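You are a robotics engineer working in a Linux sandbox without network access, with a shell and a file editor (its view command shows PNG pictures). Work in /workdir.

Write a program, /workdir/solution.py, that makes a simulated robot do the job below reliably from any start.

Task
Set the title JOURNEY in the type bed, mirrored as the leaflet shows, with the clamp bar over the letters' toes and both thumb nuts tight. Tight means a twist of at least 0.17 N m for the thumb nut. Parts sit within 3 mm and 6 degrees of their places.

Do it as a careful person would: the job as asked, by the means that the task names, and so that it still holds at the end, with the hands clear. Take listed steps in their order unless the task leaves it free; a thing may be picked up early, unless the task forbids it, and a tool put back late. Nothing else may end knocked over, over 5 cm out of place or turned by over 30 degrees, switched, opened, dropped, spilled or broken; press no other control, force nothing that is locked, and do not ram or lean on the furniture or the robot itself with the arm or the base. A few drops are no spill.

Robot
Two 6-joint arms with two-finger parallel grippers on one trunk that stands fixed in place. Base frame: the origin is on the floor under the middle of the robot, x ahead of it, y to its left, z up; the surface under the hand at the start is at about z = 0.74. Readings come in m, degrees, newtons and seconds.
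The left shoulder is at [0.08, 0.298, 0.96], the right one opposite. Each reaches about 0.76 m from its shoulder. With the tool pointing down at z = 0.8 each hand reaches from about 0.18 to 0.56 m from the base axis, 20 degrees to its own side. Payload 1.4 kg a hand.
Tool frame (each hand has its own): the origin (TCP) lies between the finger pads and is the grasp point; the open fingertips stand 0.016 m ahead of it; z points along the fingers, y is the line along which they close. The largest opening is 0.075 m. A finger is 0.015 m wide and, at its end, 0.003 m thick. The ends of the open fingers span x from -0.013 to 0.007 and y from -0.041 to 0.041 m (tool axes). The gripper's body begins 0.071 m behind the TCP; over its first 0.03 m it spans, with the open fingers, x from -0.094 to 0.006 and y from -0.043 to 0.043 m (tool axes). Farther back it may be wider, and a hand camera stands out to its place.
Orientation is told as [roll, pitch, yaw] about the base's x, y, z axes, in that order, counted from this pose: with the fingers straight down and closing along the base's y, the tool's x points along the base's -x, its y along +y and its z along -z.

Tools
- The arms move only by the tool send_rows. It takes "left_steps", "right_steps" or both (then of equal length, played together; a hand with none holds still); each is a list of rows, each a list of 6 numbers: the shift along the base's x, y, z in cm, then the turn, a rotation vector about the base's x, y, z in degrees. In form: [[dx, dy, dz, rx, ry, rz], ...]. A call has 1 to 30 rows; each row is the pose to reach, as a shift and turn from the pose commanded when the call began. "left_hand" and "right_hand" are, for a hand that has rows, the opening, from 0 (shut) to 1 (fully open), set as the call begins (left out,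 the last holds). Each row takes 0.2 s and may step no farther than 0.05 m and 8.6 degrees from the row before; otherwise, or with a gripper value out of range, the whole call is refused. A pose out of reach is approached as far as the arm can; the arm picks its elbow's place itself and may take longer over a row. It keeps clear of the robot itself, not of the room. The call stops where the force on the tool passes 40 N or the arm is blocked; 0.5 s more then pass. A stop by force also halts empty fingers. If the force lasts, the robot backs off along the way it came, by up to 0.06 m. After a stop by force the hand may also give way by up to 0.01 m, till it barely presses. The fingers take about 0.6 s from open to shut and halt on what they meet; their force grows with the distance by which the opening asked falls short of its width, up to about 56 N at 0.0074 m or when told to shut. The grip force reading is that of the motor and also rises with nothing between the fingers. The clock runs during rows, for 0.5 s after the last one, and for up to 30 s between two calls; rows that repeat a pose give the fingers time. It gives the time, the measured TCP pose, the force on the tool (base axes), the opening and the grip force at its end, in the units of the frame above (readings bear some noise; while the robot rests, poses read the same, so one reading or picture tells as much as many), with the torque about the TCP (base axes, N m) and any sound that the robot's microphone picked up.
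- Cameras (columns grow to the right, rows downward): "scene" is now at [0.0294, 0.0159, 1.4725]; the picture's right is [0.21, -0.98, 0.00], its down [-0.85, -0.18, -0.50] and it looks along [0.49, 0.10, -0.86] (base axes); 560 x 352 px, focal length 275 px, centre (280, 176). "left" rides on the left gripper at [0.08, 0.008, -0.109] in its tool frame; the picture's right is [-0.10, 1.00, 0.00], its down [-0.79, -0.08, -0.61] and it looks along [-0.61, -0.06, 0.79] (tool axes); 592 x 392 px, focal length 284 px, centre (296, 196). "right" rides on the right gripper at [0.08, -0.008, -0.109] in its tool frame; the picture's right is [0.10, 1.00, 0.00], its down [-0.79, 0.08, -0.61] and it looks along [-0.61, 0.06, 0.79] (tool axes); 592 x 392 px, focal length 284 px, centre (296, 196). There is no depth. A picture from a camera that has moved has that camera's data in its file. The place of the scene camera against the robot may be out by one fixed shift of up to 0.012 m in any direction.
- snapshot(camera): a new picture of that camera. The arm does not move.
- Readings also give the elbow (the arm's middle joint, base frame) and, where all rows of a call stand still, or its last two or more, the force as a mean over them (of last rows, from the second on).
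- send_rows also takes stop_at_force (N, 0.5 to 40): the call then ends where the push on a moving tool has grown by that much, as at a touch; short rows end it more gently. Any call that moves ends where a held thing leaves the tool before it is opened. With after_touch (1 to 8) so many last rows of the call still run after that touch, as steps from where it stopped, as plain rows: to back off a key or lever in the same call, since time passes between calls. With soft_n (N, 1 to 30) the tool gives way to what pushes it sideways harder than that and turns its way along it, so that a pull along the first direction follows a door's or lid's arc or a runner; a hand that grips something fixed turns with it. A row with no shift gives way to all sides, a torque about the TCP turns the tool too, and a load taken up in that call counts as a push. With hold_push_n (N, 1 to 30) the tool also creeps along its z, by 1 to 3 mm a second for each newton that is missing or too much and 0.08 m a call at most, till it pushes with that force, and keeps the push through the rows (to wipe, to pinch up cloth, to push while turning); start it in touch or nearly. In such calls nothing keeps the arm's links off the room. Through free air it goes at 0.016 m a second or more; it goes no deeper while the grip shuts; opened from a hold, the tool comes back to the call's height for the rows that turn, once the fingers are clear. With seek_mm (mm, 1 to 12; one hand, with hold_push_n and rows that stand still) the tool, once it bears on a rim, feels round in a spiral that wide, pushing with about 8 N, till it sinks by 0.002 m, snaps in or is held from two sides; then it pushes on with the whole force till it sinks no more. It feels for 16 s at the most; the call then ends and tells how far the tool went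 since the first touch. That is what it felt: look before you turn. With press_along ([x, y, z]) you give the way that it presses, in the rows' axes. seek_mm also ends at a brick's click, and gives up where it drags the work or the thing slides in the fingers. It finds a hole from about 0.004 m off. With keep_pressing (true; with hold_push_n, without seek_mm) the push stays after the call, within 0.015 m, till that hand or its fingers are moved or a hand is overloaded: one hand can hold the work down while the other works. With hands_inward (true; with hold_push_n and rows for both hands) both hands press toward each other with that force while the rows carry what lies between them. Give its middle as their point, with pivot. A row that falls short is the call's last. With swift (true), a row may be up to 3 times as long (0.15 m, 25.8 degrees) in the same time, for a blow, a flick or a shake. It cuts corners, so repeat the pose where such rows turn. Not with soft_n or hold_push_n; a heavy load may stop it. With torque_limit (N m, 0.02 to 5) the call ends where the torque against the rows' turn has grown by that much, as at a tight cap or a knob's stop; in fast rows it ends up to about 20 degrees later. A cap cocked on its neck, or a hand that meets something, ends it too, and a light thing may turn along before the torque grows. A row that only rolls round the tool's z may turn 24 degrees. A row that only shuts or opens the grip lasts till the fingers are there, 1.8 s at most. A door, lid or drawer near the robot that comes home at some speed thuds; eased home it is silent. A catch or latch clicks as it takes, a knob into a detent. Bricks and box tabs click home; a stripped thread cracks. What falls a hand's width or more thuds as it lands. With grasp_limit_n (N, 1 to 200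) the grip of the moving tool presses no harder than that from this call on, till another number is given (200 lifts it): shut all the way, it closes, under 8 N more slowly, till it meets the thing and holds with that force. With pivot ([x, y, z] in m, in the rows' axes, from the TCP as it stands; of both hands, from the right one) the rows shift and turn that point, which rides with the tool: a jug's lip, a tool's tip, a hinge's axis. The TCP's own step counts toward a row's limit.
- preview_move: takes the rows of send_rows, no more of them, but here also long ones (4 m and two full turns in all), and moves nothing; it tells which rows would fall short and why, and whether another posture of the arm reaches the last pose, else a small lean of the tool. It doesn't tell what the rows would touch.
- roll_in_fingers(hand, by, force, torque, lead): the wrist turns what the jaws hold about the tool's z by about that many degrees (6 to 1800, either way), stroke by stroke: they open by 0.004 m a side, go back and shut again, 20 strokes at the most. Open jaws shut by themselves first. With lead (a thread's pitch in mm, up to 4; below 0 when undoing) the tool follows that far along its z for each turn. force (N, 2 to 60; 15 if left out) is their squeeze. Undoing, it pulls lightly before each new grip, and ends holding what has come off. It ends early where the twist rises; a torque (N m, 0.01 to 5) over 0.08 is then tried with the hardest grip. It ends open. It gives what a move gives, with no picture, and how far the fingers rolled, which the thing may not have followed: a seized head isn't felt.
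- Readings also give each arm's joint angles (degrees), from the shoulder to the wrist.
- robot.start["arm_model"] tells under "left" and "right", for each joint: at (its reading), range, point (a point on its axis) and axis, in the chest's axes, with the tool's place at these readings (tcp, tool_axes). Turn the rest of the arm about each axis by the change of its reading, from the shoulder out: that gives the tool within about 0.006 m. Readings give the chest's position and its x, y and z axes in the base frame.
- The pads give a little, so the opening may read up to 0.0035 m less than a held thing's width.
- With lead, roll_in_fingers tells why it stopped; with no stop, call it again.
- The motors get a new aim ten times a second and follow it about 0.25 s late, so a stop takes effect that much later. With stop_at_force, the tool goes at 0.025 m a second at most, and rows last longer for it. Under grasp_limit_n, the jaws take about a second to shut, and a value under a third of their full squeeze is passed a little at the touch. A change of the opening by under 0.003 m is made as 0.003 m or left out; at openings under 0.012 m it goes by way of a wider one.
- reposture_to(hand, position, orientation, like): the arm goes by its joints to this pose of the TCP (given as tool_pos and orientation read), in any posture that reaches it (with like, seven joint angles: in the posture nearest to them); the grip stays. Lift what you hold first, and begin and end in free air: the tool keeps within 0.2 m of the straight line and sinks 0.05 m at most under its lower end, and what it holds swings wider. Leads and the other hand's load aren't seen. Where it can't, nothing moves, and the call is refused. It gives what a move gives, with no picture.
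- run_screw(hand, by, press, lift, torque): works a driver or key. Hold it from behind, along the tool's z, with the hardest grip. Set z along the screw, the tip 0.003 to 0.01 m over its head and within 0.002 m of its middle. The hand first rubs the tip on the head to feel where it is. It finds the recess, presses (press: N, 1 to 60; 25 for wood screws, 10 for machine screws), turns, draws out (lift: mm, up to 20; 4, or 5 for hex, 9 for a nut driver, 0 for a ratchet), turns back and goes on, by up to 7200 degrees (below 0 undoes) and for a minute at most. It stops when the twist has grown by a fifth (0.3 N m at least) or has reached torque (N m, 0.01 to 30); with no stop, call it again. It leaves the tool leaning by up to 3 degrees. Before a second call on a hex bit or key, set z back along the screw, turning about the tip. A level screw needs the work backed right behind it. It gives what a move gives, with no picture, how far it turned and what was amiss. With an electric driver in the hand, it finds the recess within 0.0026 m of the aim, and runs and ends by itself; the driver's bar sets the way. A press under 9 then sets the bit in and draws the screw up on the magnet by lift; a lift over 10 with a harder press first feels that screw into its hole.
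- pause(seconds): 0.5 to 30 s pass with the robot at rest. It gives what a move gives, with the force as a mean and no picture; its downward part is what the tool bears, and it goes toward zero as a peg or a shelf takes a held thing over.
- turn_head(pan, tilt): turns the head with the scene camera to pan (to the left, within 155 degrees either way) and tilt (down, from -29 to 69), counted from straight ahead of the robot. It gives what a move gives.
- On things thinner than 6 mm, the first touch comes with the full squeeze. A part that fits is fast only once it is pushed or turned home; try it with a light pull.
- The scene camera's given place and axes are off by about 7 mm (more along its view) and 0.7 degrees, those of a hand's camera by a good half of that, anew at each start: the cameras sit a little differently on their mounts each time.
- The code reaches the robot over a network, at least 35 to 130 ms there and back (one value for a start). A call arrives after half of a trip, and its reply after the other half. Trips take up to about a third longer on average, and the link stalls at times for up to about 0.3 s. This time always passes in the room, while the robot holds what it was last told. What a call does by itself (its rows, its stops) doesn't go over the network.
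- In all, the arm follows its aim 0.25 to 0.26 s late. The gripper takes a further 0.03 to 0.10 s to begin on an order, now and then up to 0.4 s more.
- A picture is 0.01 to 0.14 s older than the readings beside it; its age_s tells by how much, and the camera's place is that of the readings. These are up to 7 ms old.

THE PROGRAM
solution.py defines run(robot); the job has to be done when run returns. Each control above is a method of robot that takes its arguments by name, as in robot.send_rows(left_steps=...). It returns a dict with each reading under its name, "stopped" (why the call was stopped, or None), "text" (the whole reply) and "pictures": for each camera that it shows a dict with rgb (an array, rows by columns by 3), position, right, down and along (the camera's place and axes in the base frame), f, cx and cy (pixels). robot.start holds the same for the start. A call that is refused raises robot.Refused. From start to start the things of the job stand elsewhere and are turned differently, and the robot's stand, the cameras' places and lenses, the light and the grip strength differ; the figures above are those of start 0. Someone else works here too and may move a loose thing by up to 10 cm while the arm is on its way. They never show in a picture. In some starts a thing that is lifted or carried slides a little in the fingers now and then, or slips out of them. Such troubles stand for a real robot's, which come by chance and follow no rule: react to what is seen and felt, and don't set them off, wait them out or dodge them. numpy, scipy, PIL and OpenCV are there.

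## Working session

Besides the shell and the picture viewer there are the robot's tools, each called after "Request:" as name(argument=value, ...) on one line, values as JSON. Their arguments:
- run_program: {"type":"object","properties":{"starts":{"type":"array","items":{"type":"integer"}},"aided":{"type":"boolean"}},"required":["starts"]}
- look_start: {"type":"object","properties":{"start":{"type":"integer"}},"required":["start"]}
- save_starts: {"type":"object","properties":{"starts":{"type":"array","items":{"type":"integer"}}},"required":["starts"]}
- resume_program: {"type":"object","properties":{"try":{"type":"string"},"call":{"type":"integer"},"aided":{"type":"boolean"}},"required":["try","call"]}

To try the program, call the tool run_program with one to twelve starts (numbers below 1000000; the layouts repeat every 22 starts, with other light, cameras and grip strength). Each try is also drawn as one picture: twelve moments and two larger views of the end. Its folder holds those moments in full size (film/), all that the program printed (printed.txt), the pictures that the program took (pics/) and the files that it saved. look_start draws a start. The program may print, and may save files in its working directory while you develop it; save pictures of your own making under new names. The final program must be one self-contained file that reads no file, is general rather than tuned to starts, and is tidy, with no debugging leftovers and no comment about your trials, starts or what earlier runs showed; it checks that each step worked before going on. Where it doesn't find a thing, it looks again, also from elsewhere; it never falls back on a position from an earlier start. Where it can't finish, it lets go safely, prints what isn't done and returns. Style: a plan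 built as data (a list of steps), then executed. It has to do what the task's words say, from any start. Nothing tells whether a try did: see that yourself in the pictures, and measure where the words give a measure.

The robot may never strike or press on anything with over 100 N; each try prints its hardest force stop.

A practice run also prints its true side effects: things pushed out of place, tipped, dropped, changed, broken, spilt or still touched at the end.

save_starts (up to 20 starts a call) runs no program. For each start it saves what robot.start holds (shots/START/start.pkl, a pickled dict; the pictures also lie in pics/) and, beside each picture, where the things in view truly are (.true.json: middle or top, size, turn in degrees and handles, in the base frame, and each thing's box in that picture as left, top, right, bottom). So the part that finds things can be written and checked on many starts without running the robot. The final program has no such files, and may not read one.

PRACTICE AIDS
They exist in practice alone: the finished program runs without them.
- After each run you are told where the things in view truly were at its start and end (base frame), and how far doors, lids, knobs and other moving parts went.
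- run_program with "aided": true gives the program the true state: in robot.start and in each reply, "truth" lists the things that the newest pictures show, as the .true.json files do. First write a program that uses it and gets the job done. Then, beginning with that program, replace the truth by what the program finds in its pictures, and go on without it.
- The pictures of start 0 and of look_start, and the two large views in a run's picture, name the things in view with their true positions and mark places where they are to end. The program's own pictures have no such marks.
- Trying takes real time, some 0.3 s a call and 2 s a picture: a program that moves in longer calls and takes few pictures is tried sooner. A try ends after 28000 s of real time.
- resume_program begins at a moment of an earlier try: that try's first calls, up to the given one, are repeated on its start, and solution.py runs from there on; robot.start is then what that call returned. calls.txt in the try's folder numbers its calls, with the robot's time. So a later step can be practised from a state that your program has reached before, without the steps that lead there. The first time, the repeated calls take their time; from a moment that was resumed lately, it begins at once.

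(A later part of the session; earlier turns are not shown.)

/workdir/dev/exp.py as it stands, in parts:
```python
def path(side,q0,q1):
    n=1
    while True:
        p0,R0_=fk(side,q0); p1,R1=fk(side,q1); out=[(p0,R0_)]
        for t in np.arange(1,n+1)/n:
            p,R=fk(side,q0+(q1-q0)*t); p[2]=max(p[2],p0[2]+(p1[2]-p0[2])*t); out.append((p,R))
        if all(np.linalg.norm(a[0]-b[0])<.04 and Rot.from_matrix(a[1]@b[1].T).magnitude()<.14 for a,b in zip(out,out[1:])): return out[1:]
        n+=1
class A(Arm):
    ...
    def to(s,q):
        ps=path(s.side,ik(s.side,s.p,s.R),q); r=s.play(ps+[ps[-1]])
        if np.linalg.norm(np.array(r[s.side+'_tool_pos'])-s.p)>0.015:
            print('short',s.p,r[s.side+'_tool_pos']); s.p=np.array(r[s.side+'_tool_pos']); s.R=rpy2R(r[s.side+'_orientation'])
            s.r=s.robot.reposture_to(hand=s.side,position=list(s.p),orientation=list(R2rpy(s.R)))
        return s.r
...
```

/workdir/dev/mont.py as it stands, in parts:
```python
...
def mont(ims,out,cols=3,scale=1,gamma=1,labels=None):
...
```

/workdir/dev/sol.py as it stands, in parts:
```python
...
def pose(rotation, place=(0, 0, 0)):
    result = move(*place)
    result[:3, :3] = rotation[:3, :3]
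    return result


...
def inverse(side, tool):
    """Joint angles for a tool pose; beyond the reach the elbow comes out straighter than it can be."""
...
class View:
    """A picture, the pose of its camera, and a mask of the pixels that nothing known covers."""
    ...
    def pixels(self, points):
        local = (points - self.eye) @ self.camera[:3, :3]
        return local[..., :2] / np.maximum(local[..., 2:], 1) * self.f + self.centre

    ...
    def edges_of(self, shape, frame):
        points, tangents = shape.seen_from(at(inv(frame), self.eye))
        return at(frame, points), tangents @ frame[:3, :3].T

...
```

Request:
run_program(starts=[45,56,57,58,59,60,61,62,63,64,65], aided=true)

```text
start 45: the program ran to its end; ended at 24 s after 11 calls; force stops 0; side effects: none; picture: runs/013_start45/film.png
truly, at the start (base frame, m): type bed middle [0.429, -0.084, 0.758], turned 170.0 degrees; wood letter middle [0.489, 0.146, 0.76], turned -93.0 degrees; wood letter middle [0.434, 0.131, 0.76], turned -75.0 degrees; wood letter middle [0.56, 0.177, 0.76], turned -9.0 degrees; wood letter middle [0.589, 0.043, 0.757], turned -139.0 degrees; wood letter middle [0.242, 0.117, 0.752], turned -36.0 degrees; wood letter middle [0.544, 0.1, 0.76], turned -135.0 degrees; wood letter middle [0.477, 0.069, 0.76], turned 59.0 degrees; clamp bar middle [0.486, -0.496, 0.763], turned -175.0 degrees; thumb nut middle [0.494, -0.244, 0.752], turned -5.0 degrees; thumb nut middle [0.537, -0.429, 0.757], turned -114.0 degrees; clamp board middle [0.475, -0.386, 0.744], turned -89.0 degrees; spare letter middle [0.49, 0.206, 0.76], turned -88.0 degrees; letter board middle [0.492, 0.146, 0.744], turned -91.0 degrees; spare letter middle [0.425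, 0.087, 0.76], turned -97.0 degrees
truly, at the end (base frame, m): type bed middle [0.429, -0.084, 0.758], turned 170.0 degrees; wood letter middle [0.489, 0.146, 0.76], turned -93.0 degrees; wood letter middle [0.434, 0.131, 0.76], turned -75.0 degrees; wood letter middle [0.56, 0.177, 0.76], turned -9.0 degrees; wood letter middle [0.589, 0.043, 0.757], turned -139.0 degrees; wood letter middle [0.242, 0.117, 0.752], turned -36.0 degrees; wood letter middle [0.544, 0.1, 0.76], turned -135.0 degrees; wood letter middle [0.477, 0.069, 0.76], turned 59.0 degrees; clamp bar middle [0.486, -0.496, 0.763], turned -175.0 degrees; thumb nut middle [0.494, -0.244, 0.752], turned -5.0 degrees; thumb nut middle [0.537, -0.429, 0.757], turned -114.0 degrees; spare letter middle [0.425, 0.087, 0.76], turned -97.0 degrees; letter board middle [0.492, 0.146, 0.744], turned -91.0 degrees; spare letter middle [0.49, 0.206, 0.76], turned -88.0 degrees; title leaflet middle [0.779, -0.097, 0.873], turned -77.0 degrees; clamp board middle [0.475, -0.386, 0.744], turned -89.0 degrees
l 77 0.73; l 60 0.69; TROUBLE the left arm was held up (it fell short)
0 cpu 1

start 56: the program ran to its end; ended at 97 s after 42 calls; force stops 0; side effects: none; picture: runs/013_start56/film.png
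truly, at the start (base frame, m): type bed middle [0.461, 0.033, 0.758], turned 168.0 degrees; wood letter middle [0.374, 0.249, 0.748], turned -173.0 degrees; wood letter middle [0.423, 0.327, 0.76], turned 119.0 degrees; wood letter middle [0.509, 0.237, 0.76], turned 83.0 degrees; wood letter middle [0.561, 0.18, 0.76], turned -88.0 degrees; wood letter middle [0.237, 0.321, 0.752], turned -139.0 degrees; wood letter middle [0.567, 0.147, 0.76], turned 95.0 degrees; wood letter middle [0.615, 0.142, 0.755], turned 3.0 degrees; clamp bar middle [0.411, -0.325, 0.763], turned 49.0 degrees; thumb nut middle [0.39, -0.178, 0.751], turned 112.0 degrees; clamp board middle [0.465, -0.282, 0.744], turned -90.0 degrees; spare letter middle [0.497, 0.3, 0.76], turned -87.0 degrees; spare letter middle [0.433, 0.18, 0.76], turned -96.0 degrees; letter board middle [0.5, 0.24, 0.744], turned -90.0 degrees
truly, at the end (base frame, m): type bed middle [0.461, 0.033, 0.758], turned 168.0 degrees; wood letter middle [0.374, 0.249, 0.748], turned -173.0 degrees; wood letter middle [0.423, 0.327, 0.76], turned 119.0 degrees; wood letter middle [0.509, 0.237, 0.76], turned 83.0 degrees; wood letter middle [0.561, 0.18, 0.76], turned -88.0 degrees; wood letter middle [0.237, 0.321, 0.752], turned -139.0 degrees; wood letter middle [0.567, 0.147, 0.76], turned 95.0 degrees; clamp bar middle [0.411, -0.325, 0.763], turned 49.0 degrees; thumb nut middle [0.39, -0.178, 0.751], turned 112.0 degrees; thumb nut middle [0.551, -0.298, 0.752], turned -97.0 degrees; spare letter middle [0.433, 0.18, 0.76], turned -96.0 degrees; letter board middle [0.5, 0.24, 0.744], turned -90.0 degrees; spare letter middle [0.497, 0.3, 0.76], turned -87.0 degrees; title leaflet middle [0.758, -0.032, 0.873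], turned -95.0 degrees; clamp board middle [0.465, -0.282, 0.744], turned -90.0 degrees
l 101 0.76; l 100 0.75; l 106 0.74; l 100 0.79; l 105 0.78; l 105 0.74; r 81 0.54; r 81 0.56; r 81 0.44; r 81 0.75; TROUBLE the right arm was held up (it fell short)
0 cpu 5

start 57: the program ran to its end; ended at 186 s after 88 calls; force stops 0; side effects: none; picture: runs/013_start57/film.png
truly, at the start (base frame, m): type bed middle [0.418, -0.042, 0.758], turned 38.0 degrees; wood letter middle [0.251, 0.194, 0.752], turned 12.0 degrees; wood letter middle [0.451, 0.312, 0.751], turned -79.0 degrees; wood letter middle [0.585, 0.251, 0.76], turned -128.0 degrees; wood letter middle [0.506, 0.314, 0.75], turned -66.0 degrees; wood letter middle [0.363, 0.183, 0.752], turned 13.0 degrees; wood letter middle [0.598, 0.157, 0.76], turned 14.0 degrees; wood letter middle [0.513, 0.112, 0.76], turned -162.0 degrees; clamp bar middle [0.471, -0.258, 0.763], turned 176.0 degrees; thumb nut middle [0.4, -0.368, 0.752], turned 116.0 degrees; thumb nut middle [0.471, -0.345, 0.757], turned -17.0 degrees; clamp board middle [0.475, -0.329, 0.744], turned -59.0 degrees; spare letter middle [0.497, 0.25, 0.76], turned -87.0 degrees; spare letter middle [0.433, 0.13, 0.76], turned -96.0 degrees; title leaflet middle [0.742, -0.199, 0.873], turned -85.0 degrees; letter board middle [0.5, 0.19, 0.744], turned -90.0 degrees
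truly, at the end (base frame, m): type bed middle [0.418, -0.042, 0.758], turned 38.0 degrees; wood letter middle [0.251, 0.194, 0.752], turned 12.0 degrees; wood letter middle [0.451, 0.312, 0.751], turned -79.0 degrees; wood letter middle [0.585, 0.251, 0.76], turned -128.0 degrees; wood letter middle [0.491, 0.365, 0.75], turned -68.0 degrees; wood letter middle [0.363, 0.183, 0.752], turned 13.0 degrees; wood letter middle [0.598, 0.157, 0.76], turned 14.0 degrees; wood letter middle [0.513, 0.112, 0.76], turned -162.0 degrees; clamp bar middle [0.471, -0.258, 0.763], turned 176.0 degrees; thumb nut middle [0.4, -0.368, 0.752], turned 116.0 degrees; thumb nut middle [0.471, -0.345, 0.757], turned -17.0 degrees; clamp board middle [0.475, -0.329, 0.744], turned -59.0 degrees; spare letter middle [0.497, 0.25, 0.76], turned -87.0 degrees
l 84 0.84; l 93 0.87; l 92 0.86; l 88 0.79; l 88 0.78; l 90 0.83; r 111 0.7; r 110 0.73; r 109 0.67; r 110 0.73; r 110 0.71; r 110 0.74; 
misfit [1.4 1.4 2.4 6.8 3.  1.2 2.7 4.6 1.4 3.3 1.9 3.7] bed [411.7 -36.4] 38.4 [0.418, -0.042, 0.758] 38.0 [array([-1.4, -0.2,  1.5,  1.3, -0.1, -0.3]), array([ 0.3,  0.1,  0. ,  0.5, -1.2, -1.2])]
14 cpu 7

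start 58: the program ran to its end; ended at 181 s after 89 calls; force stops 0; side effects: none; picture: runs/013_start58/film.png
truly, at the start (base frame, m): type bed middle [0.421, -0.123, 0.758], turned 85.0 degrees; wood letter middle [0.362, 0.142, 0.752], turned 5.0 degrees; wood letter middle [0.312, 0.246, 0.752], turned -121.0 degrees; wood letter middle [0.58, 0.205, 0.76], turned -26.0 degrees; wood letter middle [0.531, 0.022, 0.75], turned -88.0 degrees; wood letter middle [0.274, 0.134, 0.752], turned 148.0 degrees; wood letter middle [0.585, 0.094, 0.76], turned -30.0 degrees; wood letter middle [0.445, 0.032, 0.756], turned -8.0 degrees; clamp bar middle [0.501, -0.462, 0.763], turned -101.0 degrees; thumb nut middle [0.408, -0.487, 0.757], turned 23.0 degrees; thumb nut middle [0.447, -0.31, 0.757], turned 169.0 degrees; spare letter middle [0.497, 0.2, 0.76], turned -87.0 degrees; spare letter middle [0.433, 0.08, 0.76], turned -96.0 degrees; clamp board middle [0.467, -0.402, 0.744], turned -91.0 degrees; letter board middle [0.5, 0.14, 0.744], turned -90.0 degrees
truly, at the end (base frame, m): type bed middle [0.421, -0.123, 0.758], turned 85.0 degrees; wood letter middle [0.362, 0.142, 0.752], turned 5.0 degrees; wood letter middle [0.312, 0.246, 0.752], turned -121.0 degrees; wood letter middle [0.58, 0.205, 0.76], turned -26.0 degrees; wood letter middle [0.531, 0.022, 0.75], turned -88.0 degrees; wood letter middle [0.274, 0.134, 0.752], turned 148.0 degrees; wood letter middle [0.585, 0.094, 0.76], turned -30.0 degrees; wood letter middle [0.445, 0.032, 0.756], turned -8.0 degrees; clamp bar middle [0.501, -0.462, 0.763], turned -101.0 degrees; thumb nut middle [0.408, -0.487, 0.757], turned 23.0 degrees; thumb nut middle [0.447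, -0.31, 0.757], turned 169.0 degrees; clamp board middle [0.467, -0.402, 0.744], turned -91.0 degrees
l 57 0.83; l 65 0.74; l 64 0.8; l 65 0.72; l 64 0.78; l 64 0.73; r 130 0.75; r 127 0.73; r 127 0.76; r 128 0.74; r 128 0.79; r 128 0.83; 
misfit [1.1 1.6 3.  4.6 2.2 1.7 3.2 1.6 1.6 6.2 3.  2.1] bed [ 420.  -129.8] 83.9 [0.421, -0.123, 0.758] 85.0 [array([ 1.5, -0.1,  0.6, -1.9,  1.6,  0.7]), array([-1.4, -0.7,  1.3, -0.1, -1.3, -1.4])]
16 cpu 7

start 59: the program ran to its end; ended at 170 s after 76 calls; force stops 0; side effects: none; picture: runs/013_start59/film.png
truly, at the start (base frame, m): type bed middle [0.496, -0.023, 0.758], turned -171.0 degrees; wood letter middle [0.434, 0.193, 0.76], turned 125.0 degrees; wood letter middle [0.422, 0.274, 0.76], turned -86.0 degrees; wood letter middle [0.622, 0.24, 0.75], turned -167.0 degrees; wood letter middle [0.551, 0.149, 0.76], turned 7.0 degrees; wood letter middle [0.332, 0.215, 0.752], turned -124.0 degrees; wood letter middle [0.557, 0.281, 0.76], turned -101.0 degrees; wood letter middle [0.559, 0.083, 0.756], turned 15.0 degrees; clamp bar middle [0.507, -0.361, 0.763], turned -85.0 degrees; thumb nut middle [0.458, -0.364, 0.757], turned 0.0 degrees; thumb nut middle [0.374, -0.402, 0.749], turned 114.0 degrees; clamp board middle [0.475, -0.364, 0.744], turned -85.0 degrees; spare letter middle [0.433, 0.13, 0.76], turned -96.0 degrees; spare letter middle [0.497, 0.25, 0.76], turned -87.0 degrees; letter board middle [0.5, 0.19, 0.744], turned -90.0 degrees
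truly, at the end (base frame, m): type bed middle [0.496, -0.023, 0.758], turned -171.0 degrees; wood letter middle [0.434, 0.193, 0.76], turned 125.0 degrees; wood letter middle [0.422, 0.274, 0.76], turned -86.0 degrees; wood letter middle [0.622, 0.24, 0.75], turned -167.0 degrees; wood letter middle [0.551, 0.149, 0.76], turned 7.0 degrees; wood letter middle [0.332, 0.215, 0.752], turned -124.0 degrees; wood letter middle [0.557, 0.281, 0.76], turned -101.0 degrees; wood letter middle [0.559, 0.083, 0.756], turned 15.0 degrees; clamp bar middle [0.507, -0.361, 0.763], turned -85.0 degrees; thumb nut middle [0.458, -0.364, 0.757], turned 0.0 degrees; thumb nut middle [0.374, -0.402, 0.749], turned 114.0 degrees; clamp board middle [0.475, -0.364, 0.744], turned -85.0 degrees; spare letter middle [0.497, 0.25, 0.76], turned -87.0 degrees
l 65 0.69; l 75 0.7; l 76 0.67; l 76 0.74; l 77 0.68; l 76 0.73; r 85 0.8; r 82 0.8; r 83 0.83; r 84 0.78; r 84 0.77; r 84 0.85; 
misfit [1.3 3.  2.5 7.3 8.1 2.5 4.4 2.4 2.3 0.7 1.5 4.1] bed [494.3  -8.2] -169.5 [0.496, -0.023, 0.758] -171.0 [array([-2.2, -0.6,  1.7,  1.3, -0.3, -0.1]), array([ 1.1, -0.3,  0.7, -2.2, -1.7, -1.6])]
11 cpu 7

start 60: the program ran to its end; ended at 179 s after 86 calls; force stops 0; side effects: none; picture: runs/013_start60/film.png
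truly, at the start (base frame, m): type bed middle [0.443, -0.06, 0.758], turned -162.0 degrees; wood letter middle [0.494, 0.302, 0.748], turned 117.0 degrees; wood letter middle [0.347, 0.231, 0.752], turned -142.0 degrees; wood letter middle [0.539, 0.143, 0.76], turned 17.0 degrees; wood letter middle [0.592, 0.133, 0.76], turned 178.0 degrees; wood letter middle [0.519, 0.207, 0.76], turned -61.0 degrees; wood letter middle [0.661, 0.212, 0.756], turned 91.0 degrees; wood letter middle [0.636, 0.063, 0.752], turned -102.0 degrees; clamp bar middle [0.458, -0.301, 0.763], turned -1.0 degrees; thumb nut middle [0.589, -0.37, 0.749], turned -175.0 degrees; thumb nut middle [0.449, -0.401, 0.757], turned -67.0 degrees; clamp board middle [0.501, -0.339, 0.744], turned -79.0 degrees; spare letter middle [0.483, 0.13, 0.76], turned -96.0 degrees; spare letter middle [0.547, 0.25, 0.76], turned -87.0 degrees
truly, at the end (base frame, m): type bed middle [0.443, -0.06, 0.758], turned -162.0 degrees; wood letter middle [0.494, 0.302, 0.748], turned 117.0 degrees; wood letter middle [0.347, 0.231, 0.752], turned -142.0 degrees; wood letter middle [0.539, 0.143, 0.76], turned 17.0 degrees; wood letter middle [0.592, 0.133, 0.76], turned 178.0 degrees; wood letter middle [0.519, 0.207, 0.76], turned -61.0 degrees; wood letter middle [0.661, 0.212, 0.756], turned 91.0 degrees; wood letter middle [0.636, 0.063, 0.752], turned -102.0 degrees; clamp bar middle [0.458, -0.301, 0.763], turned -1.0 degrees; thumb nut middle [0.589, -0.37, 0.749], turned -175.0 degrees; thumb nut middle [0.449, -0.401, 0.757], turned -67.0 degrees; clamp board middle [0.501, -0.339, 0.744], turned -79.0 degrees
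l 75 0.74; l 83 0.77; l 80 0.84; l 81 0.79; l 82 0.79; l 82 0.77; r 113 0.76; r 105 0.79; r 108 0.82; r 108 0.84; r 108 0.76; r 108 0.78; 
misfit [ 2.9  3.4  3.3  9.   4.7  9.2  2.6  5.   5.8  3.4  4.1 12.9] bed [443.3 -44.8] -161.1 [0.443, -0.06, 0.758] -162.0 [array([-0.9, -0.7,  1.6,  0.9,  2.3, -3.4]), array([ 1.1, -0.4,  0.6, -1.9, -1.1,  0.4])]
15 cpu 7

start 61: the program ran to its end; ended at 179 s after 87 calls; force stops 0; side effects: none; picture: runs/013_start61/film.png
truly, at the start (base frame, m): type bed middle [0.443, 0.127, 0.758], turned 176.0 degrees; wood letter middle [0.399, 0.341, 0.752], turned -174.0 degrees; wood letter middle [0.349, 0.338, 0.752], turned -167.0 degrees; wood letter middle [0.588, 0.341, 0.76], turned 170.0 degrees; wood letter middle [0.586, 0.22, 0.75], turned 57.0 degrees; wood letter middle [0.428, 0.441, 0.751], turned 160.0 degrees; wood letter middle [0.64, 0.461, 0.749], turned -59.0 degrees; wood letter middle [0.531, 0.305, 0.76], turned -79.0 degrees; clamp bar middle [0.492, -0.088, 0.763], turned 176.0 degrees; thumb nut middle [0.435, -0.16, 0.751], turned -160.0 degrees; thumb nut middle [0.475, -0.23, 0.757], turned 61.0 degrees; clamp board middle [0.51, -0.165, 0.744], turned -98.0 degrees; spare letter middle [0.547, 0.4, 0.76], turned -87.0 degrees; spare letter middle [0.483, 0.28, 0.76], turned -96.0 degrees; letter board middle [0.55, 0.34, 0.744], turned -90.0 degrees
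truly, at the end (base frame, m): type bed middle [0.443, 0.127, 0.758], turned 176.0 degrees; wood letter middle [0.399, 0.341, 0.752], turned -174.0 degrees; wood letter middle [0.349, 0.338, 0.752], turned -167.0 degrees; wood letter middle [0.588, 0.341, 0.76], turned 170.0 degrees; wood letter middle [0.586, 0.22, 0.75], turned 57.0 degrees; wood letter middle [0.428, 0.441, 0.751], turned 160.0 degrees; wood letter middle [0.64, 0.461, 0.749], turned -59.0 degrees; wood letter middle [0.531, 0.305, 0.76], turned -79.0 degrees; clamp bar middle [0.492, -0.088, 0.763], turned 176.0 degrees; thumb nut middle [0.435, -0.16, 0.751], turned -160.0 degrees; thumb nut middle [0.475, -0.23, 0.757], turned 61.0 degrees; den door knob middle [0.298, -0.891, 0.935], turned to -0.0 degrees (shut 0.0, open 50.0); spare letter middle [0.547, 0.4, 0.76], turned -87.0 degrees; spare letter middle [0.483, 0.28, 0.76], turned -96.0 degrees; letter board middle [0.55, 0.34, 0.744], turned -90.0 degrees
truly, parts that move: den door turns from 0 (shut) to 100 (open) degrees: 75.4 at the start, 75.4 to 75.4 on the way, 75.4 at the end; den door knob turns from 0 (shut) to 50 (open) degrees: -0 at the start, -0 to -0 on the way, -0 at the end
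l 128 0.84; l 119 0.8; l 116 0.82; l 116 0.82; l 116 0.77; l 115 0.78; r 50 0.74; r 51 0.74; r 50 0.72; r 50 0.68; r 50 0.7; r 50 0.74; 
misfit [3.7 2.4 6.2 4.7 4.6 2.8 1.4 2.  0.8 4.1 2.  2.2] bed [455.2 120.2] 175.4 [0.443, 0.127, 0.758] 176.0 [array([ 0.2, -0.4,  0.6, -3.8, -1. ,  1.8]), array([-0.6, -0.1,  1.1, -2.5,  1. , -4.6])]
15 cpu 7

start 62: the program ran to its end; ended at 191 s after 90 calls; force stops 0; side effects: none; picture: runs/013_start62/film.png
truly, at the start (base frame, m): type bed middle [0.409, -0.094, 0.758], turned 84.0 degrees; wood letter middle [0.46, 0.15, 0.76], turned -17.0 degrees; wood letter middle [0.467, 0.244, 0.757], turned -161.0 degrees; wood letter middle [0.575, 0.233, 0.76], turned 146.0 degrees; wood letter middle [0.388, 0.095, 0.752], turned 0.0 degrees; wood letter middle [0.364, 0.23, 0.752], turned -60.0 degrees; wood letter middle [0.523, 0.245, 0.756], turned 45.0 degrees; wood letter middle [0.575, 0.051, 0.76], turned -42.0 degrees; clamp bar middle [0.531, -0.35, 0.763], turned -119.0 degrees; thumb nut middle [0.459, -0.518, 0.752], turned 4.0 degrees; thumb nut middle [0.388, -0.274, 0.75], turned -171.0 degrees; clamp board middle [0.462, -0.38, 0.744], turned -91.0 degrees; spare letter middle [0.433, 0.08, 0.76], turned -96.0 degrees; spare letter middle [0.497, 0.2, 0.76], turned -87.0 degrees
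truly, at the end (base frame, m): type bed middle [0.409, -0.094, 0.758], turned 84.0 degrees; wood letter middle [0.46, 0.15, 0.76], turned -17.0 degrees; wood letter middle [0.467, 0.244, 0.757], turned -161.0 degrees; wood letter middle [0.575, 0.233, 0.76], turned 146.0 degrees; wood letter middle [0.388, 0.095, 0.752], turned 0.0 degrees; wood letter middle [0.364, 0.23, 0.752], turned -60.0 degrees; wood letter middle [0.523, 0.245, 0.756], turned 45.0 degrees; wood letter middle [0.575, 0.051, 0.76], turned -42.0 degrees; clamp bar middle [0.531, -0.35, 0.763], turned -119.0 degrees; thumb nut middle [0.459, -0.518, 0.752], turned 4.0 degrees; thumb nut middle [0.388, -0.274, 0.75], turned -171.0 degrees; clamp board middle [0.462, -0.38, 0.744], turned -91.0 degrees
l 73 0.75; l 73 0.68; l 73 0.72; l 72 0.63; l 72 0.72; l 72 0.71; r 122 0.8; r 115 0.75; r 115 0.79; r 114 0.74; r 114 0.73; r 115 0.76; 
misfit [1.3 3.6 5.1 2.5 4.4 1.9 2.5 3.3 2.5 4.6 3.5 2.4] bed [421.9 -81.3] 86.4 [0.409, -0.094, 0.758] 84.0 [array([-2.2, -0.2,  0.8, -0.2, -0.8, -1.9]), array([ 1.7, -0.7,  0.8, -5.2, -0.2, -0.3])]
16 cpu 7

start 63: the program ran to its end; ended at 155 s after 76 calls; force stops 0; side effects: none; picture: runs/013_start63/film.png
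truly, at the start (base frame, m): type bed middle [0.438, -0.096, 0.758], turned -154.0 degrees; wood letter middle [0.326, 0.217, 0.752], turned -11.0 degrees; wood letter middle [0.412, 0.123, 0.76], turned 93.0 degrees; wood letter middle [0.526, 0.253, 0.75], turned -59.0 degrees; wood letter middle [0.565, 0.049, 0.76], turned -112.0 degrees; wood letter middle [0.329, 0.169, 0.752], turned -83.0 degrees; wood letter middle [0.624, 0.162, 0.749], turned -163.0 degrees; wood letter middle [0.547, 0.172, 0.76], turned -45.0 degrees; clamp bar middle [0.442, -0.41, 0.763], turned -3.0 degrees; thumb nut middle [0.393, -0.52, 0.752], turned 171.0 degrees; thumb nut middle [0.457, -0.29, 0.757], turned -98.0 degrees; clamp board middle [0.455, -0.388, 0.744], turned -97.0 degrees; spare letter middle [0.433, 0.08, 0.76], turned -96.0 degrees; spare letter middle [0.497, 0.2, 0.76], turned -87.0 degrees; letter board middle [0.5, 0.14, 0.744], turned -90.0 degrees; title leaflet middle [0.765, -0.136, 0.873], turned -83.0 degrees
truly, at the end (base frame, m): type bed middle [0.438, -0.096, 0.758], turned -154.0 degrees; wood letter middle [0.326, 0.217, 0.752], turned -11.0 degrees; wood letter middle [0.412, 0.123, 0.76], turned 93.0 degrees; wood letter middle [0.526, 0.253, 0.75], turned -59.0 degrees; wood letter middle [0.565, 0.049, 0.76], turned -112.0 degrees; wood letter middle [0.329, 0.169, 0.752], turned -83.0 degrees; wood letter middle [0.624, 0.162, 0.749], turned -163.0 degrees; wood letter middle [0.547, 0.172, 0.76], turned -45.0 degrees; clamp bar middle [0.442, -0.41, 0.763], turned -3.0 degrees; thumb nut middle [0.393, -0.52, 0.752], turned 171.0 degrees; thumb nut middle [0.457, -0.29, 0.757], turned -98.0 degrees; clamp board middle [0.455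, -0.388, 0.744], turned -97.0 degrees
l 64 0.7; l 66 0.79; l 65 0.71; l 64 0.71; l 67 0.66; l 66 0.67; r 121 0.78; r 123 0.82; r 124 0.8; r 126 0.76; r 126 0.79; r 126 0.83; 
misfit [ 1.8  4.   4.6 10.   2.  10.   1.9  4.8  3.2  2.1  9.6  6.1] bed [428.5 -95.1] -154.5 [0.438, -0.096, 0.758] -154.0 [array([-1.7, -0.4,  1.1,  3.3, -2.5,  0.7]), array([ 0.1, -0.2,  0.9,  1.2,  0.7,  2.1])]
12 cpu 7

start 64: the program ran to its end; ended at 164 s after 82 calls; force stops 0; side effects: none; picture: runs/013_start64/film.png
truly, at the start (base frame, m): type bed middle [0.454, -0.021, 0.758], turned -2.0 degrees; wood letter middle [0.449, 0.228, 0.76], turned -115.0 degrees; wood letter middle [0.415, 0.319, 0.76], turned 87.0 degrees; wood letter middle [0.571, 0.172, 0.76], turned -86.0 degrees; wood letter middle [0.539, 0.251, 0.76], turned -12.0 degrees; wood letter middle [0.3, 0.305, 0.752], turned 64.0 degrees; wood letter middle [0.54, 0.368, 0.749], turned -52.0 degrees; wood letter middle [0.626, 0.239, 0.752], turned -31.0 degrees; clamp bar middle [0.519, -0.269, 0.763], turned 88.0 degrees; thumb nut middle [0.425, -0.266, 0.757], turned -80.0 degrees; thumb nut middle [0.468, -0.422, 0.751], turned -69.0 degrees; clamp board middle [0.473, -0.29, 0.744], turned -91.0 degrees; spare letter middle [0.497, 0.3, 0.76], turned -87.0 degrees; spare letter middle [0.433, 0.18, 0.76], turned -96.0 degrees; letter board middle [0.5, 0.24, 0.744], turned -90.0 degrees
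truly, at the end (base frame, m): type bed middle [0.454, -0.021, 0.758], turned -2.0 degrees; wood letter middle [0.449, 0.228, 0.76], turned -115.0 degrees; wood letter middle [0.415, 0.319, 0.76], turned 87.0 degrees; wood letter middle [0.571, 0.172, 0.76], turned -86.0 degrees; wood letter middle [0.539, 0.251, 0.76], turned -12.0 degrees; wood letter middle [0.3, 0.305, 0.752], turned 64.0 degrees; wood letter middle [0.54, 0.368, 0.749], turned -52.0 degrees; wood letter middle [0.626, 0.239, 0.752], turned -31.0 degrees; clamp bar middle [0.519, -0.269, 0.763], turned 88.0 degrees; thumb nut middle [0.425, -0.266, 0.757], turned -80.0 degrees; thumb nut middle [0.468, -0.422, 0.751], turned -69.0 degrees; spare letter middle [0.497, 0.3, 0.76], turned -87.0 degrees; clamp board middle [0.473, -0.29, 0.744], turned -91.0 degrees; letter board middle [0.5, 0.24, 0.744], turned -90.0 degrees; spare letter middle [0.433, 0.18, 0.76], turned -96.0 degrees
l 82 0.7; l 89 0.67; l 88 0.69; l 88 0.77; l 89 0.76; l 89 0.75; r 103 0.78; r 96 0.77; r 96 0.74; r 96 0.78; r 96 0.82; r 96 0.74; 
misfit [1.6 2.  6.1 3.3 4.2 2.7 2.5 5.5 3.  1.5 2.6 1.6] bed [452.6 -10.3] -0.7 [0.454, -0.021, 0.758] -2.0 [array([-2.3, -0.2,  0.8,  1.8, -1.9, -2.8]), array([-0.2, -0. ,  0.8, -1. , -2.6,  3.5])]
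15 cpu 7

start 65: the program ran to its end; ended at 184 s after 88 calls; force stops 0; side effects: none; picture: runs/013_start65/film.png
truly, at the start (base frame, m): type bed middle [0.478, 0.03, 0.758], turned -59.0 degrees; wood letter middle [0.298, 0.349, 0.752], turned -113.0 degrees; wood letter middle [0.449, 0.345, 0.76], turned 166.0 degrees; wood letter middle [0.561, 0.349, 0.76], turned -83.0 degrees; wood letter middle [0.61, 0.336, 0.757], turned -133.0 degrees; wood letter middle [0.372, 0.306, 0.751], turned 179.0 degrees; wood letter middle [0.566, 0.175, 0.749], turned -50.0 degrees; wood letter middle [0.491, 0.262, 0.76], turned -93.0 degrees; clamp bar middle [0.431, -0.339, 0.763], turned -163.0 degrees; thumb nut middle [0.394, -0.14, 0.757], turned 47.0 degrees; clamp board middle [0.464, -0.24, 0.744], turned -80.0 degrees; spare letter middle [0.497, 0.35, 0.76], turned -87.0 degrees; spare letter middle [0.433, 0.23, 0.76], turned -96.0 degrees; letter board middle [0.5, 0.29, 0.744], turned -90.0 degrees
truly, at the end (base frame, m): type bed middle [0.478, 0.03, 0.758], turned -59.0 degrees; wood letter middle [0.298, 0.349, 0.752], turned -113.0 degrees; wood letter middle [0.449, 0.345, 0.76], turned 166.0 degrees; wood letter middle [0.561, 0.349, 0.76], turned -83.0 degrees; wood letter middle [0.61, 0.336, 0.757], turned -133.0 degrees; wood letter middle [0.372, 0.306, 0.751], turned 179.0 degrees; wood letter middle [0.566, 0.175, 0.749], turned -50.0 degrees; wood letter middle [0.491, 0.262, 0.76], turned -93.0 degrees; clamp bar middle [0.431, -0.339, 0.763], turned -163.0 degrees; thumb nut middle [0.394, -0.14, 0.757], turned 47.0 degrees; thumb nut middle [0.51, -0.199, 0.757], turned -67.0 degrees; spare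 letter middle [0.497, 0.35, 0.76], turned -87.0 degrees; den door knob middle [0.248, -0.941, 0.935], turned to -0.0 degrees (shut 0.0, open 50.0); spare letter middle [0.433, 0.23, 0.76], turned -96.0 degrees; letter board middle [0.5, 0.29, 0.744], turned -90.0 degrees; clamp board middle [0.464, -0.24, 0.744], turned -80.0 degrees
truly, parts that move: den door knob turns from 0 (shut) to 50 (open) degrees: -0 at the start, -0 to -0 on the way, -0 at the end
l 84 0.63; l 85 0.7; l 88 0.72; l 88 0.69; l 87 0.7; l 87 0.73; r 77 0.82; r 73 0.8; r 73 0.86; r 73 0.76; r 73 0.81; r 74 0.79; 
misfit [ 4.2 16.   4.1  4.6  2.7  0.9  3.2  1.4  2.6  1.9  9.3  5.7] bed [480.4  31.9] -59.1 [0.478, 0.03, 0.758] -59.0 [array([-0.4,  0.6, -1.2,  1.2,  0.5, -0.1]), array([ 0.6, -0.9,  1.1, -1.8,  0.6,  0.4])]
15 cpu 7
```

```bash
cd /workdir && tail -2 runs/013_start45/trace.txt | cut -c1-700; echo; tail -2 runs/013_start56/trace.txt | cut -c1-700; echo; sed -n 2,2p runs/013_start56/trace.txt | cut -c1-700
```

```text
10 snapshot {'camera': 'left'} 
11 send_rows {'left_steps': '7 rows last [2.85, -3.06, 2.59, 14.61, 6.07, -19.11]'} [0.442, -0.0328, 0.8622] [5.0, -2.7, -1.1] 0.075 [29.4, 68.0, 0.0, 32.6, 80.8, 67.2, 69.2] left joints allow a turn about the tool's z of: [10.0, -40.0]

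41 send_rows {'right_steps': '15 rows last [2.58, 4.5, 0.34, -18.19, -5.93, 109.2]'} [0.4433, 0.062, 0.8544] [-4.4, -5.9, -1.1] 0.0749 [51.7, 64.0, 0.0, 38.4, 72.6, 102.0, -79.8] right joints allow a turn about the tool's z of: [20.0, -30.0]
42 send_rows {'right_steps': '6 rows last [-0.22, 3.44, 0.32, -8.4, 0.26, 28.42]'} [0.4442, 0.1001, 0.86] [-0.8, -2.1, -0.7] 0.0749 [55.2, 65.9, 0.0, 35.1, 72.9, 106.2, -105.5] right joints allow a turn about the tool's z of: [10.0, -10.0]

2 send_rows {'right_steps': '18 rows last [-9.76, -43.13, -1.32, -0.57, 0.73, -49.5]'} [0.2226, -0.5305, 0.9488] [0.3, -1.0, 1.3] 0.0749 [-54.1, 12.2, 0.0, 98.1, 69.8, 90.1, -4.2] right joints allow a turn about the tool's z of: [130.0, -120.0]
```

```bash
cd /workdir && cat > /tmp/t.py <<'E'
import sys,pickle,glob; sys.path.insert(0,'dev')
from sol import *
E=[]
for f in sorted(glob.glob('runs/01[123]*/log.pkl')):
    L=pickle.load(open(f,'rb'))
    for e in L['cal']+L['survey']: E.append(inverse(e[0],e[1]))
E=np.array(E); print(np.sort(E[:,2])[:60].round(0)); print(E.min(0).round(),E.max(0).round())
E
python3 /tmp/t.py; sed -n 5,11p runs/013_start45/trace.txt | cut -c1-300;  sed -n 33,42p runs/013_start56/trace.txt | cut -c1-300; grep -h -o "| .*" runs/013*/trace.txt | cut -c1-60 | sort | uniq -c | sort -rn | head
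```

```text
[32. 32. 34. 34. 35. 35. 35. 37. 37. 37. 37. 37. 37. 38. 38. 38. 38. 38.
 38. 38. 39. 39. 39. 40. 40. 40. 40. 40. 41. 41. 41. 41. 41. 41. 41. 42.
 42. 43. 43. 43. 44. 44. 44. 45. 45. 45. 45. 45. 45. 45. 45. 46. 46. 47.
 47. 47. 47. 47. 48. 48.]
[ -42.    0.   32.  -18.   57. -111.] [ 66.  71. 147.  82. 123. 110.]
5 send_rows {'left_steps': '15 rows last [24.2, -23.85, -5.28, 6.3, -6.71, -83.89]'} [0.4613, 0.2913, 0.8983] [1.1, -0.1, 0.6] 0.075 [4.7, 30.9, 0.0, 83.1, 57.6, 90.9, -29.3] left joints allow a turn about the tool's z of: [90.0, -150.0]
6 send_rows {'left_steps': '13 rows last [-6.5, -34.92, -5.33, 1.29, -7.94, -65.48]'} [0.3968, -0.0577, 0.8455] [-0.7, 0.0, 0.0] 0.075 [51.1, 46.1, 0.0, 71.2, 47.6, 91.5, -49.0] left joints allow a turn about the tool's z of: [60.0, -170.0]
7 snapshot {'camera': 'left'} 
8 send_rows {'left_steps': '15 rows last [-0.77, 3.32, -1.35, -24.66, 35.46, 93.39]'} [0.3884, -0.0236, 0.8272] [-2.6, -0.3, -0.9] 0.075 [35.0, 39.7, 0.0, 90.7, 30.6, 72.1, 38.0] left joints allow a turn about the tool's z of: [160.0, -80.0]
9 send_rows {'left_steps': '10 rows last [2.96, 1.89, 2.28, -13.97, 28.57, 47.84]'} [0.4184, -0.0052, 0.851] [1.1, 0.0, -0.1] 0.075 [25.7, 35.5, 0.0, 101.9, 20.7, 60.9, 87.7] left joints allow a turn about the tool's z of: [210.0, -20.0]
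10 snapshot {'camera': 'left'} 
11 send_rows {'left_steps': '7 rows last [2.85, -3.06, 2.59, 14.61, 6.07, -19.11]'} [0.442, -0.0328, 0.8622] [5.0, -2.7, -1.1] 0.075 [29.4, 68.0, 0.0, 32.6, 80.8, 67.2, 69.2] left joints allow a turn about the tool's z of: [10.0, -40.0]
33 send_rows {'right_steps': '15 rows last [3.1, 1.82, 3.54, -42.91, -47.04, 90.57]'} [0.4034, -0.0298, 0.859] [-0.4, -0.4, 0.1] 0.0749 [44.4, 19.5, 0.0, 118.5, 12.3, 91.2, -88.6] right joints allow a turn about the tool's z of: [210.0, -20.0]
34 send_rows {'right_steps': '3 rows last [0.06, 0.56, 0.49, -3.25, -2.75, 6.07]'} [0.4035, -0.0241, 0.8638] [0.0, 0.0, -0.6] 0.0749 [45.4, 19.3, 0.0, 118.1, 13.2, 92.4, -94.8] right joints allow a turn about the tool's z of: [220.0, -20.0]
35 snapshot {'camera': 'right'} 
36 send_rows {'right_steps': '15 rows last [-0.87, -0.72, -1.86, 26.24, 39.4, -88.45]'} [0.3963, -0.0302, 0.8478] [-2.9, -1.0, -0.7] 0.0749 [36.4, 32.2, 0.0, 93.6, 35.2, 82.8, -4.6] right joints allow a turn about the tool's z of: [120.0, -110.0]
37 send_rows {'right_steps': '15 rows last [5.9, 3.27, 3.36, 9.47, 42.09, -101.06]'} [0.4556, 0.0035, 0.8826] [0.6, -0.1, 0.5] 0.0749 [26.9, 46.0, 0.0, 67.7, 58.6, 72.6, 93.3] right joints allow a turn about the tool's z of: [20.0, -220.0]
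38 send_rows {'right_steps': '4 rows last [1.55, -0.27, 0.26, -0.04, 6.33, -13.39]'} [0.4708, 0.0002, 0.8857] [-1.7, -1.3, 0.1] 0.0749 [25.4, 48.1, 0.0, 63.9, 62.3, 70.7, 106.0] right joints allow a turn about the tool's z of: [10.0, -70.0]
39 snapshot {'camera': 'right'} 
40 send_rows {'right_steps': '15 rows last [-6.22, 0.43, -3.33, -7.46, -24.89, 99.41]'} [0.4094, 0.0048, 0.8511] [-3.0, -2.8, 0.5] 0.0749 [38.1, 55.8, 0.0, 51.7, 69.0, 86.1, 16.6] right joints allow a turn about the tool's z of: [100.0, -140.0]
41 send_rows {'right_steps': '15 rows last [2.58, 4.5, 0.34, -18.19, -5.93, 109.2]'} [0.4433, 0.062, 0.8544] [-4.4, -5.9, -1.1] 0.0749 [51.7, 64.0, 0.0, 38.4, 72.6, 102.0, -79.8] right joints allow a turn about the tool's z of: [20.0, -30.0]
42 send_rows {'right_steps': '6 rows last [-0.22, 3.44, 0.32, -8.4, 0.26, 28.42]'} [0.4442, 0.1001, 0.86] [-0.8, -2.1, -0.7] 0.0749 [55.2, 65.9, 0.0, 35.1, 72.9, 106.2, -105.5] right joints allow a turn about the tool's z of: [10.0, -10.0]
```

```bash
cd /workdir && cat > dev/data.py <<'E'
import sys,pickle,glob,json; sys.path.insert(0,'/workdir/dev')
from sol import *
from mont import *
def load(start):
    f=sorted(glob.glob(f'/workdir/runs/01[123]_start{start}/log.pkl'))[-1]
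    L=pickle.load(open(f,'rb'))
    for k in ('cal','survey'):
        for e in L[k]: e[2]['rgb']=cv2.imdecode(e[2]['rgb'],1)
    th={(t['name'],t['centre'][0]//0.02,t['centre'][1]//0.02):t for t in L['truth']}
    L['views']=[]
    for side,read,pic,cam,free,d in L['survey']:
        v=View(pic,cam); v.free=np.unpackbits(free).reshape(v.free.shape); v.side=side; v.d=d; v.read=read; L['views'].append(v)
    return L
def scene_view(p):
    return View(p,pose(np.array([p['right'],p['down'],p['along']]).T,1000*np.array(p['position'])))
def draw(v,things,s=2,gamma=1,extra=()):
    im=cv2.resize((255*(np.asarray(v.picture['rgb'])/255.)**gamma).astype(np.uint8),None,fx=s,fy=s,interpolation=cv2.INTER_CUBIC)
    for t in things:
        P,_=v.edges_of(t.shape,t.pose)
        for u in v.pixels(P): cv2.circle(im,tuple(np.round((u+.5)*s-.5).astype(int).tolist()),0,(0,255,0),-1)
        u=v.pixels(t.middle); cv2.putText(im,t.name.replace('letter ','').replace(' wide','')+(' %.2f'%t.score if hasattr(t,'score') else ''),(int(u[0]*s)-20,int(u[1]*s)-20*s),0,0.5,(255,0,255),1)
    for p in extra:
        u=v.pixels(np.array(p)); cv2.circle(im,(int(u[0]*s),int(u[1]*s)),3,(255,0,0),-1)
    return im
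E
cat > /tmp/t.py <<'E'
import sys; sys.path.insert(0,'/workdir/dev')
from data import *
ims=[]
for s in (45,47,50,53,58,61):
    ims.append(np.asarray(load(s)['scene']['rgb']))
mont(ims,'/tmp/a.png',cols=2,labels=(45,47,50,53,58,61))
L=load(61); mont([v.picture['rgb'][:260] for v in L['views'][:15:2]],'/tmp/b.png',cols=2)
E
python3 /tmp/t.py
```

```text
(no output)
```

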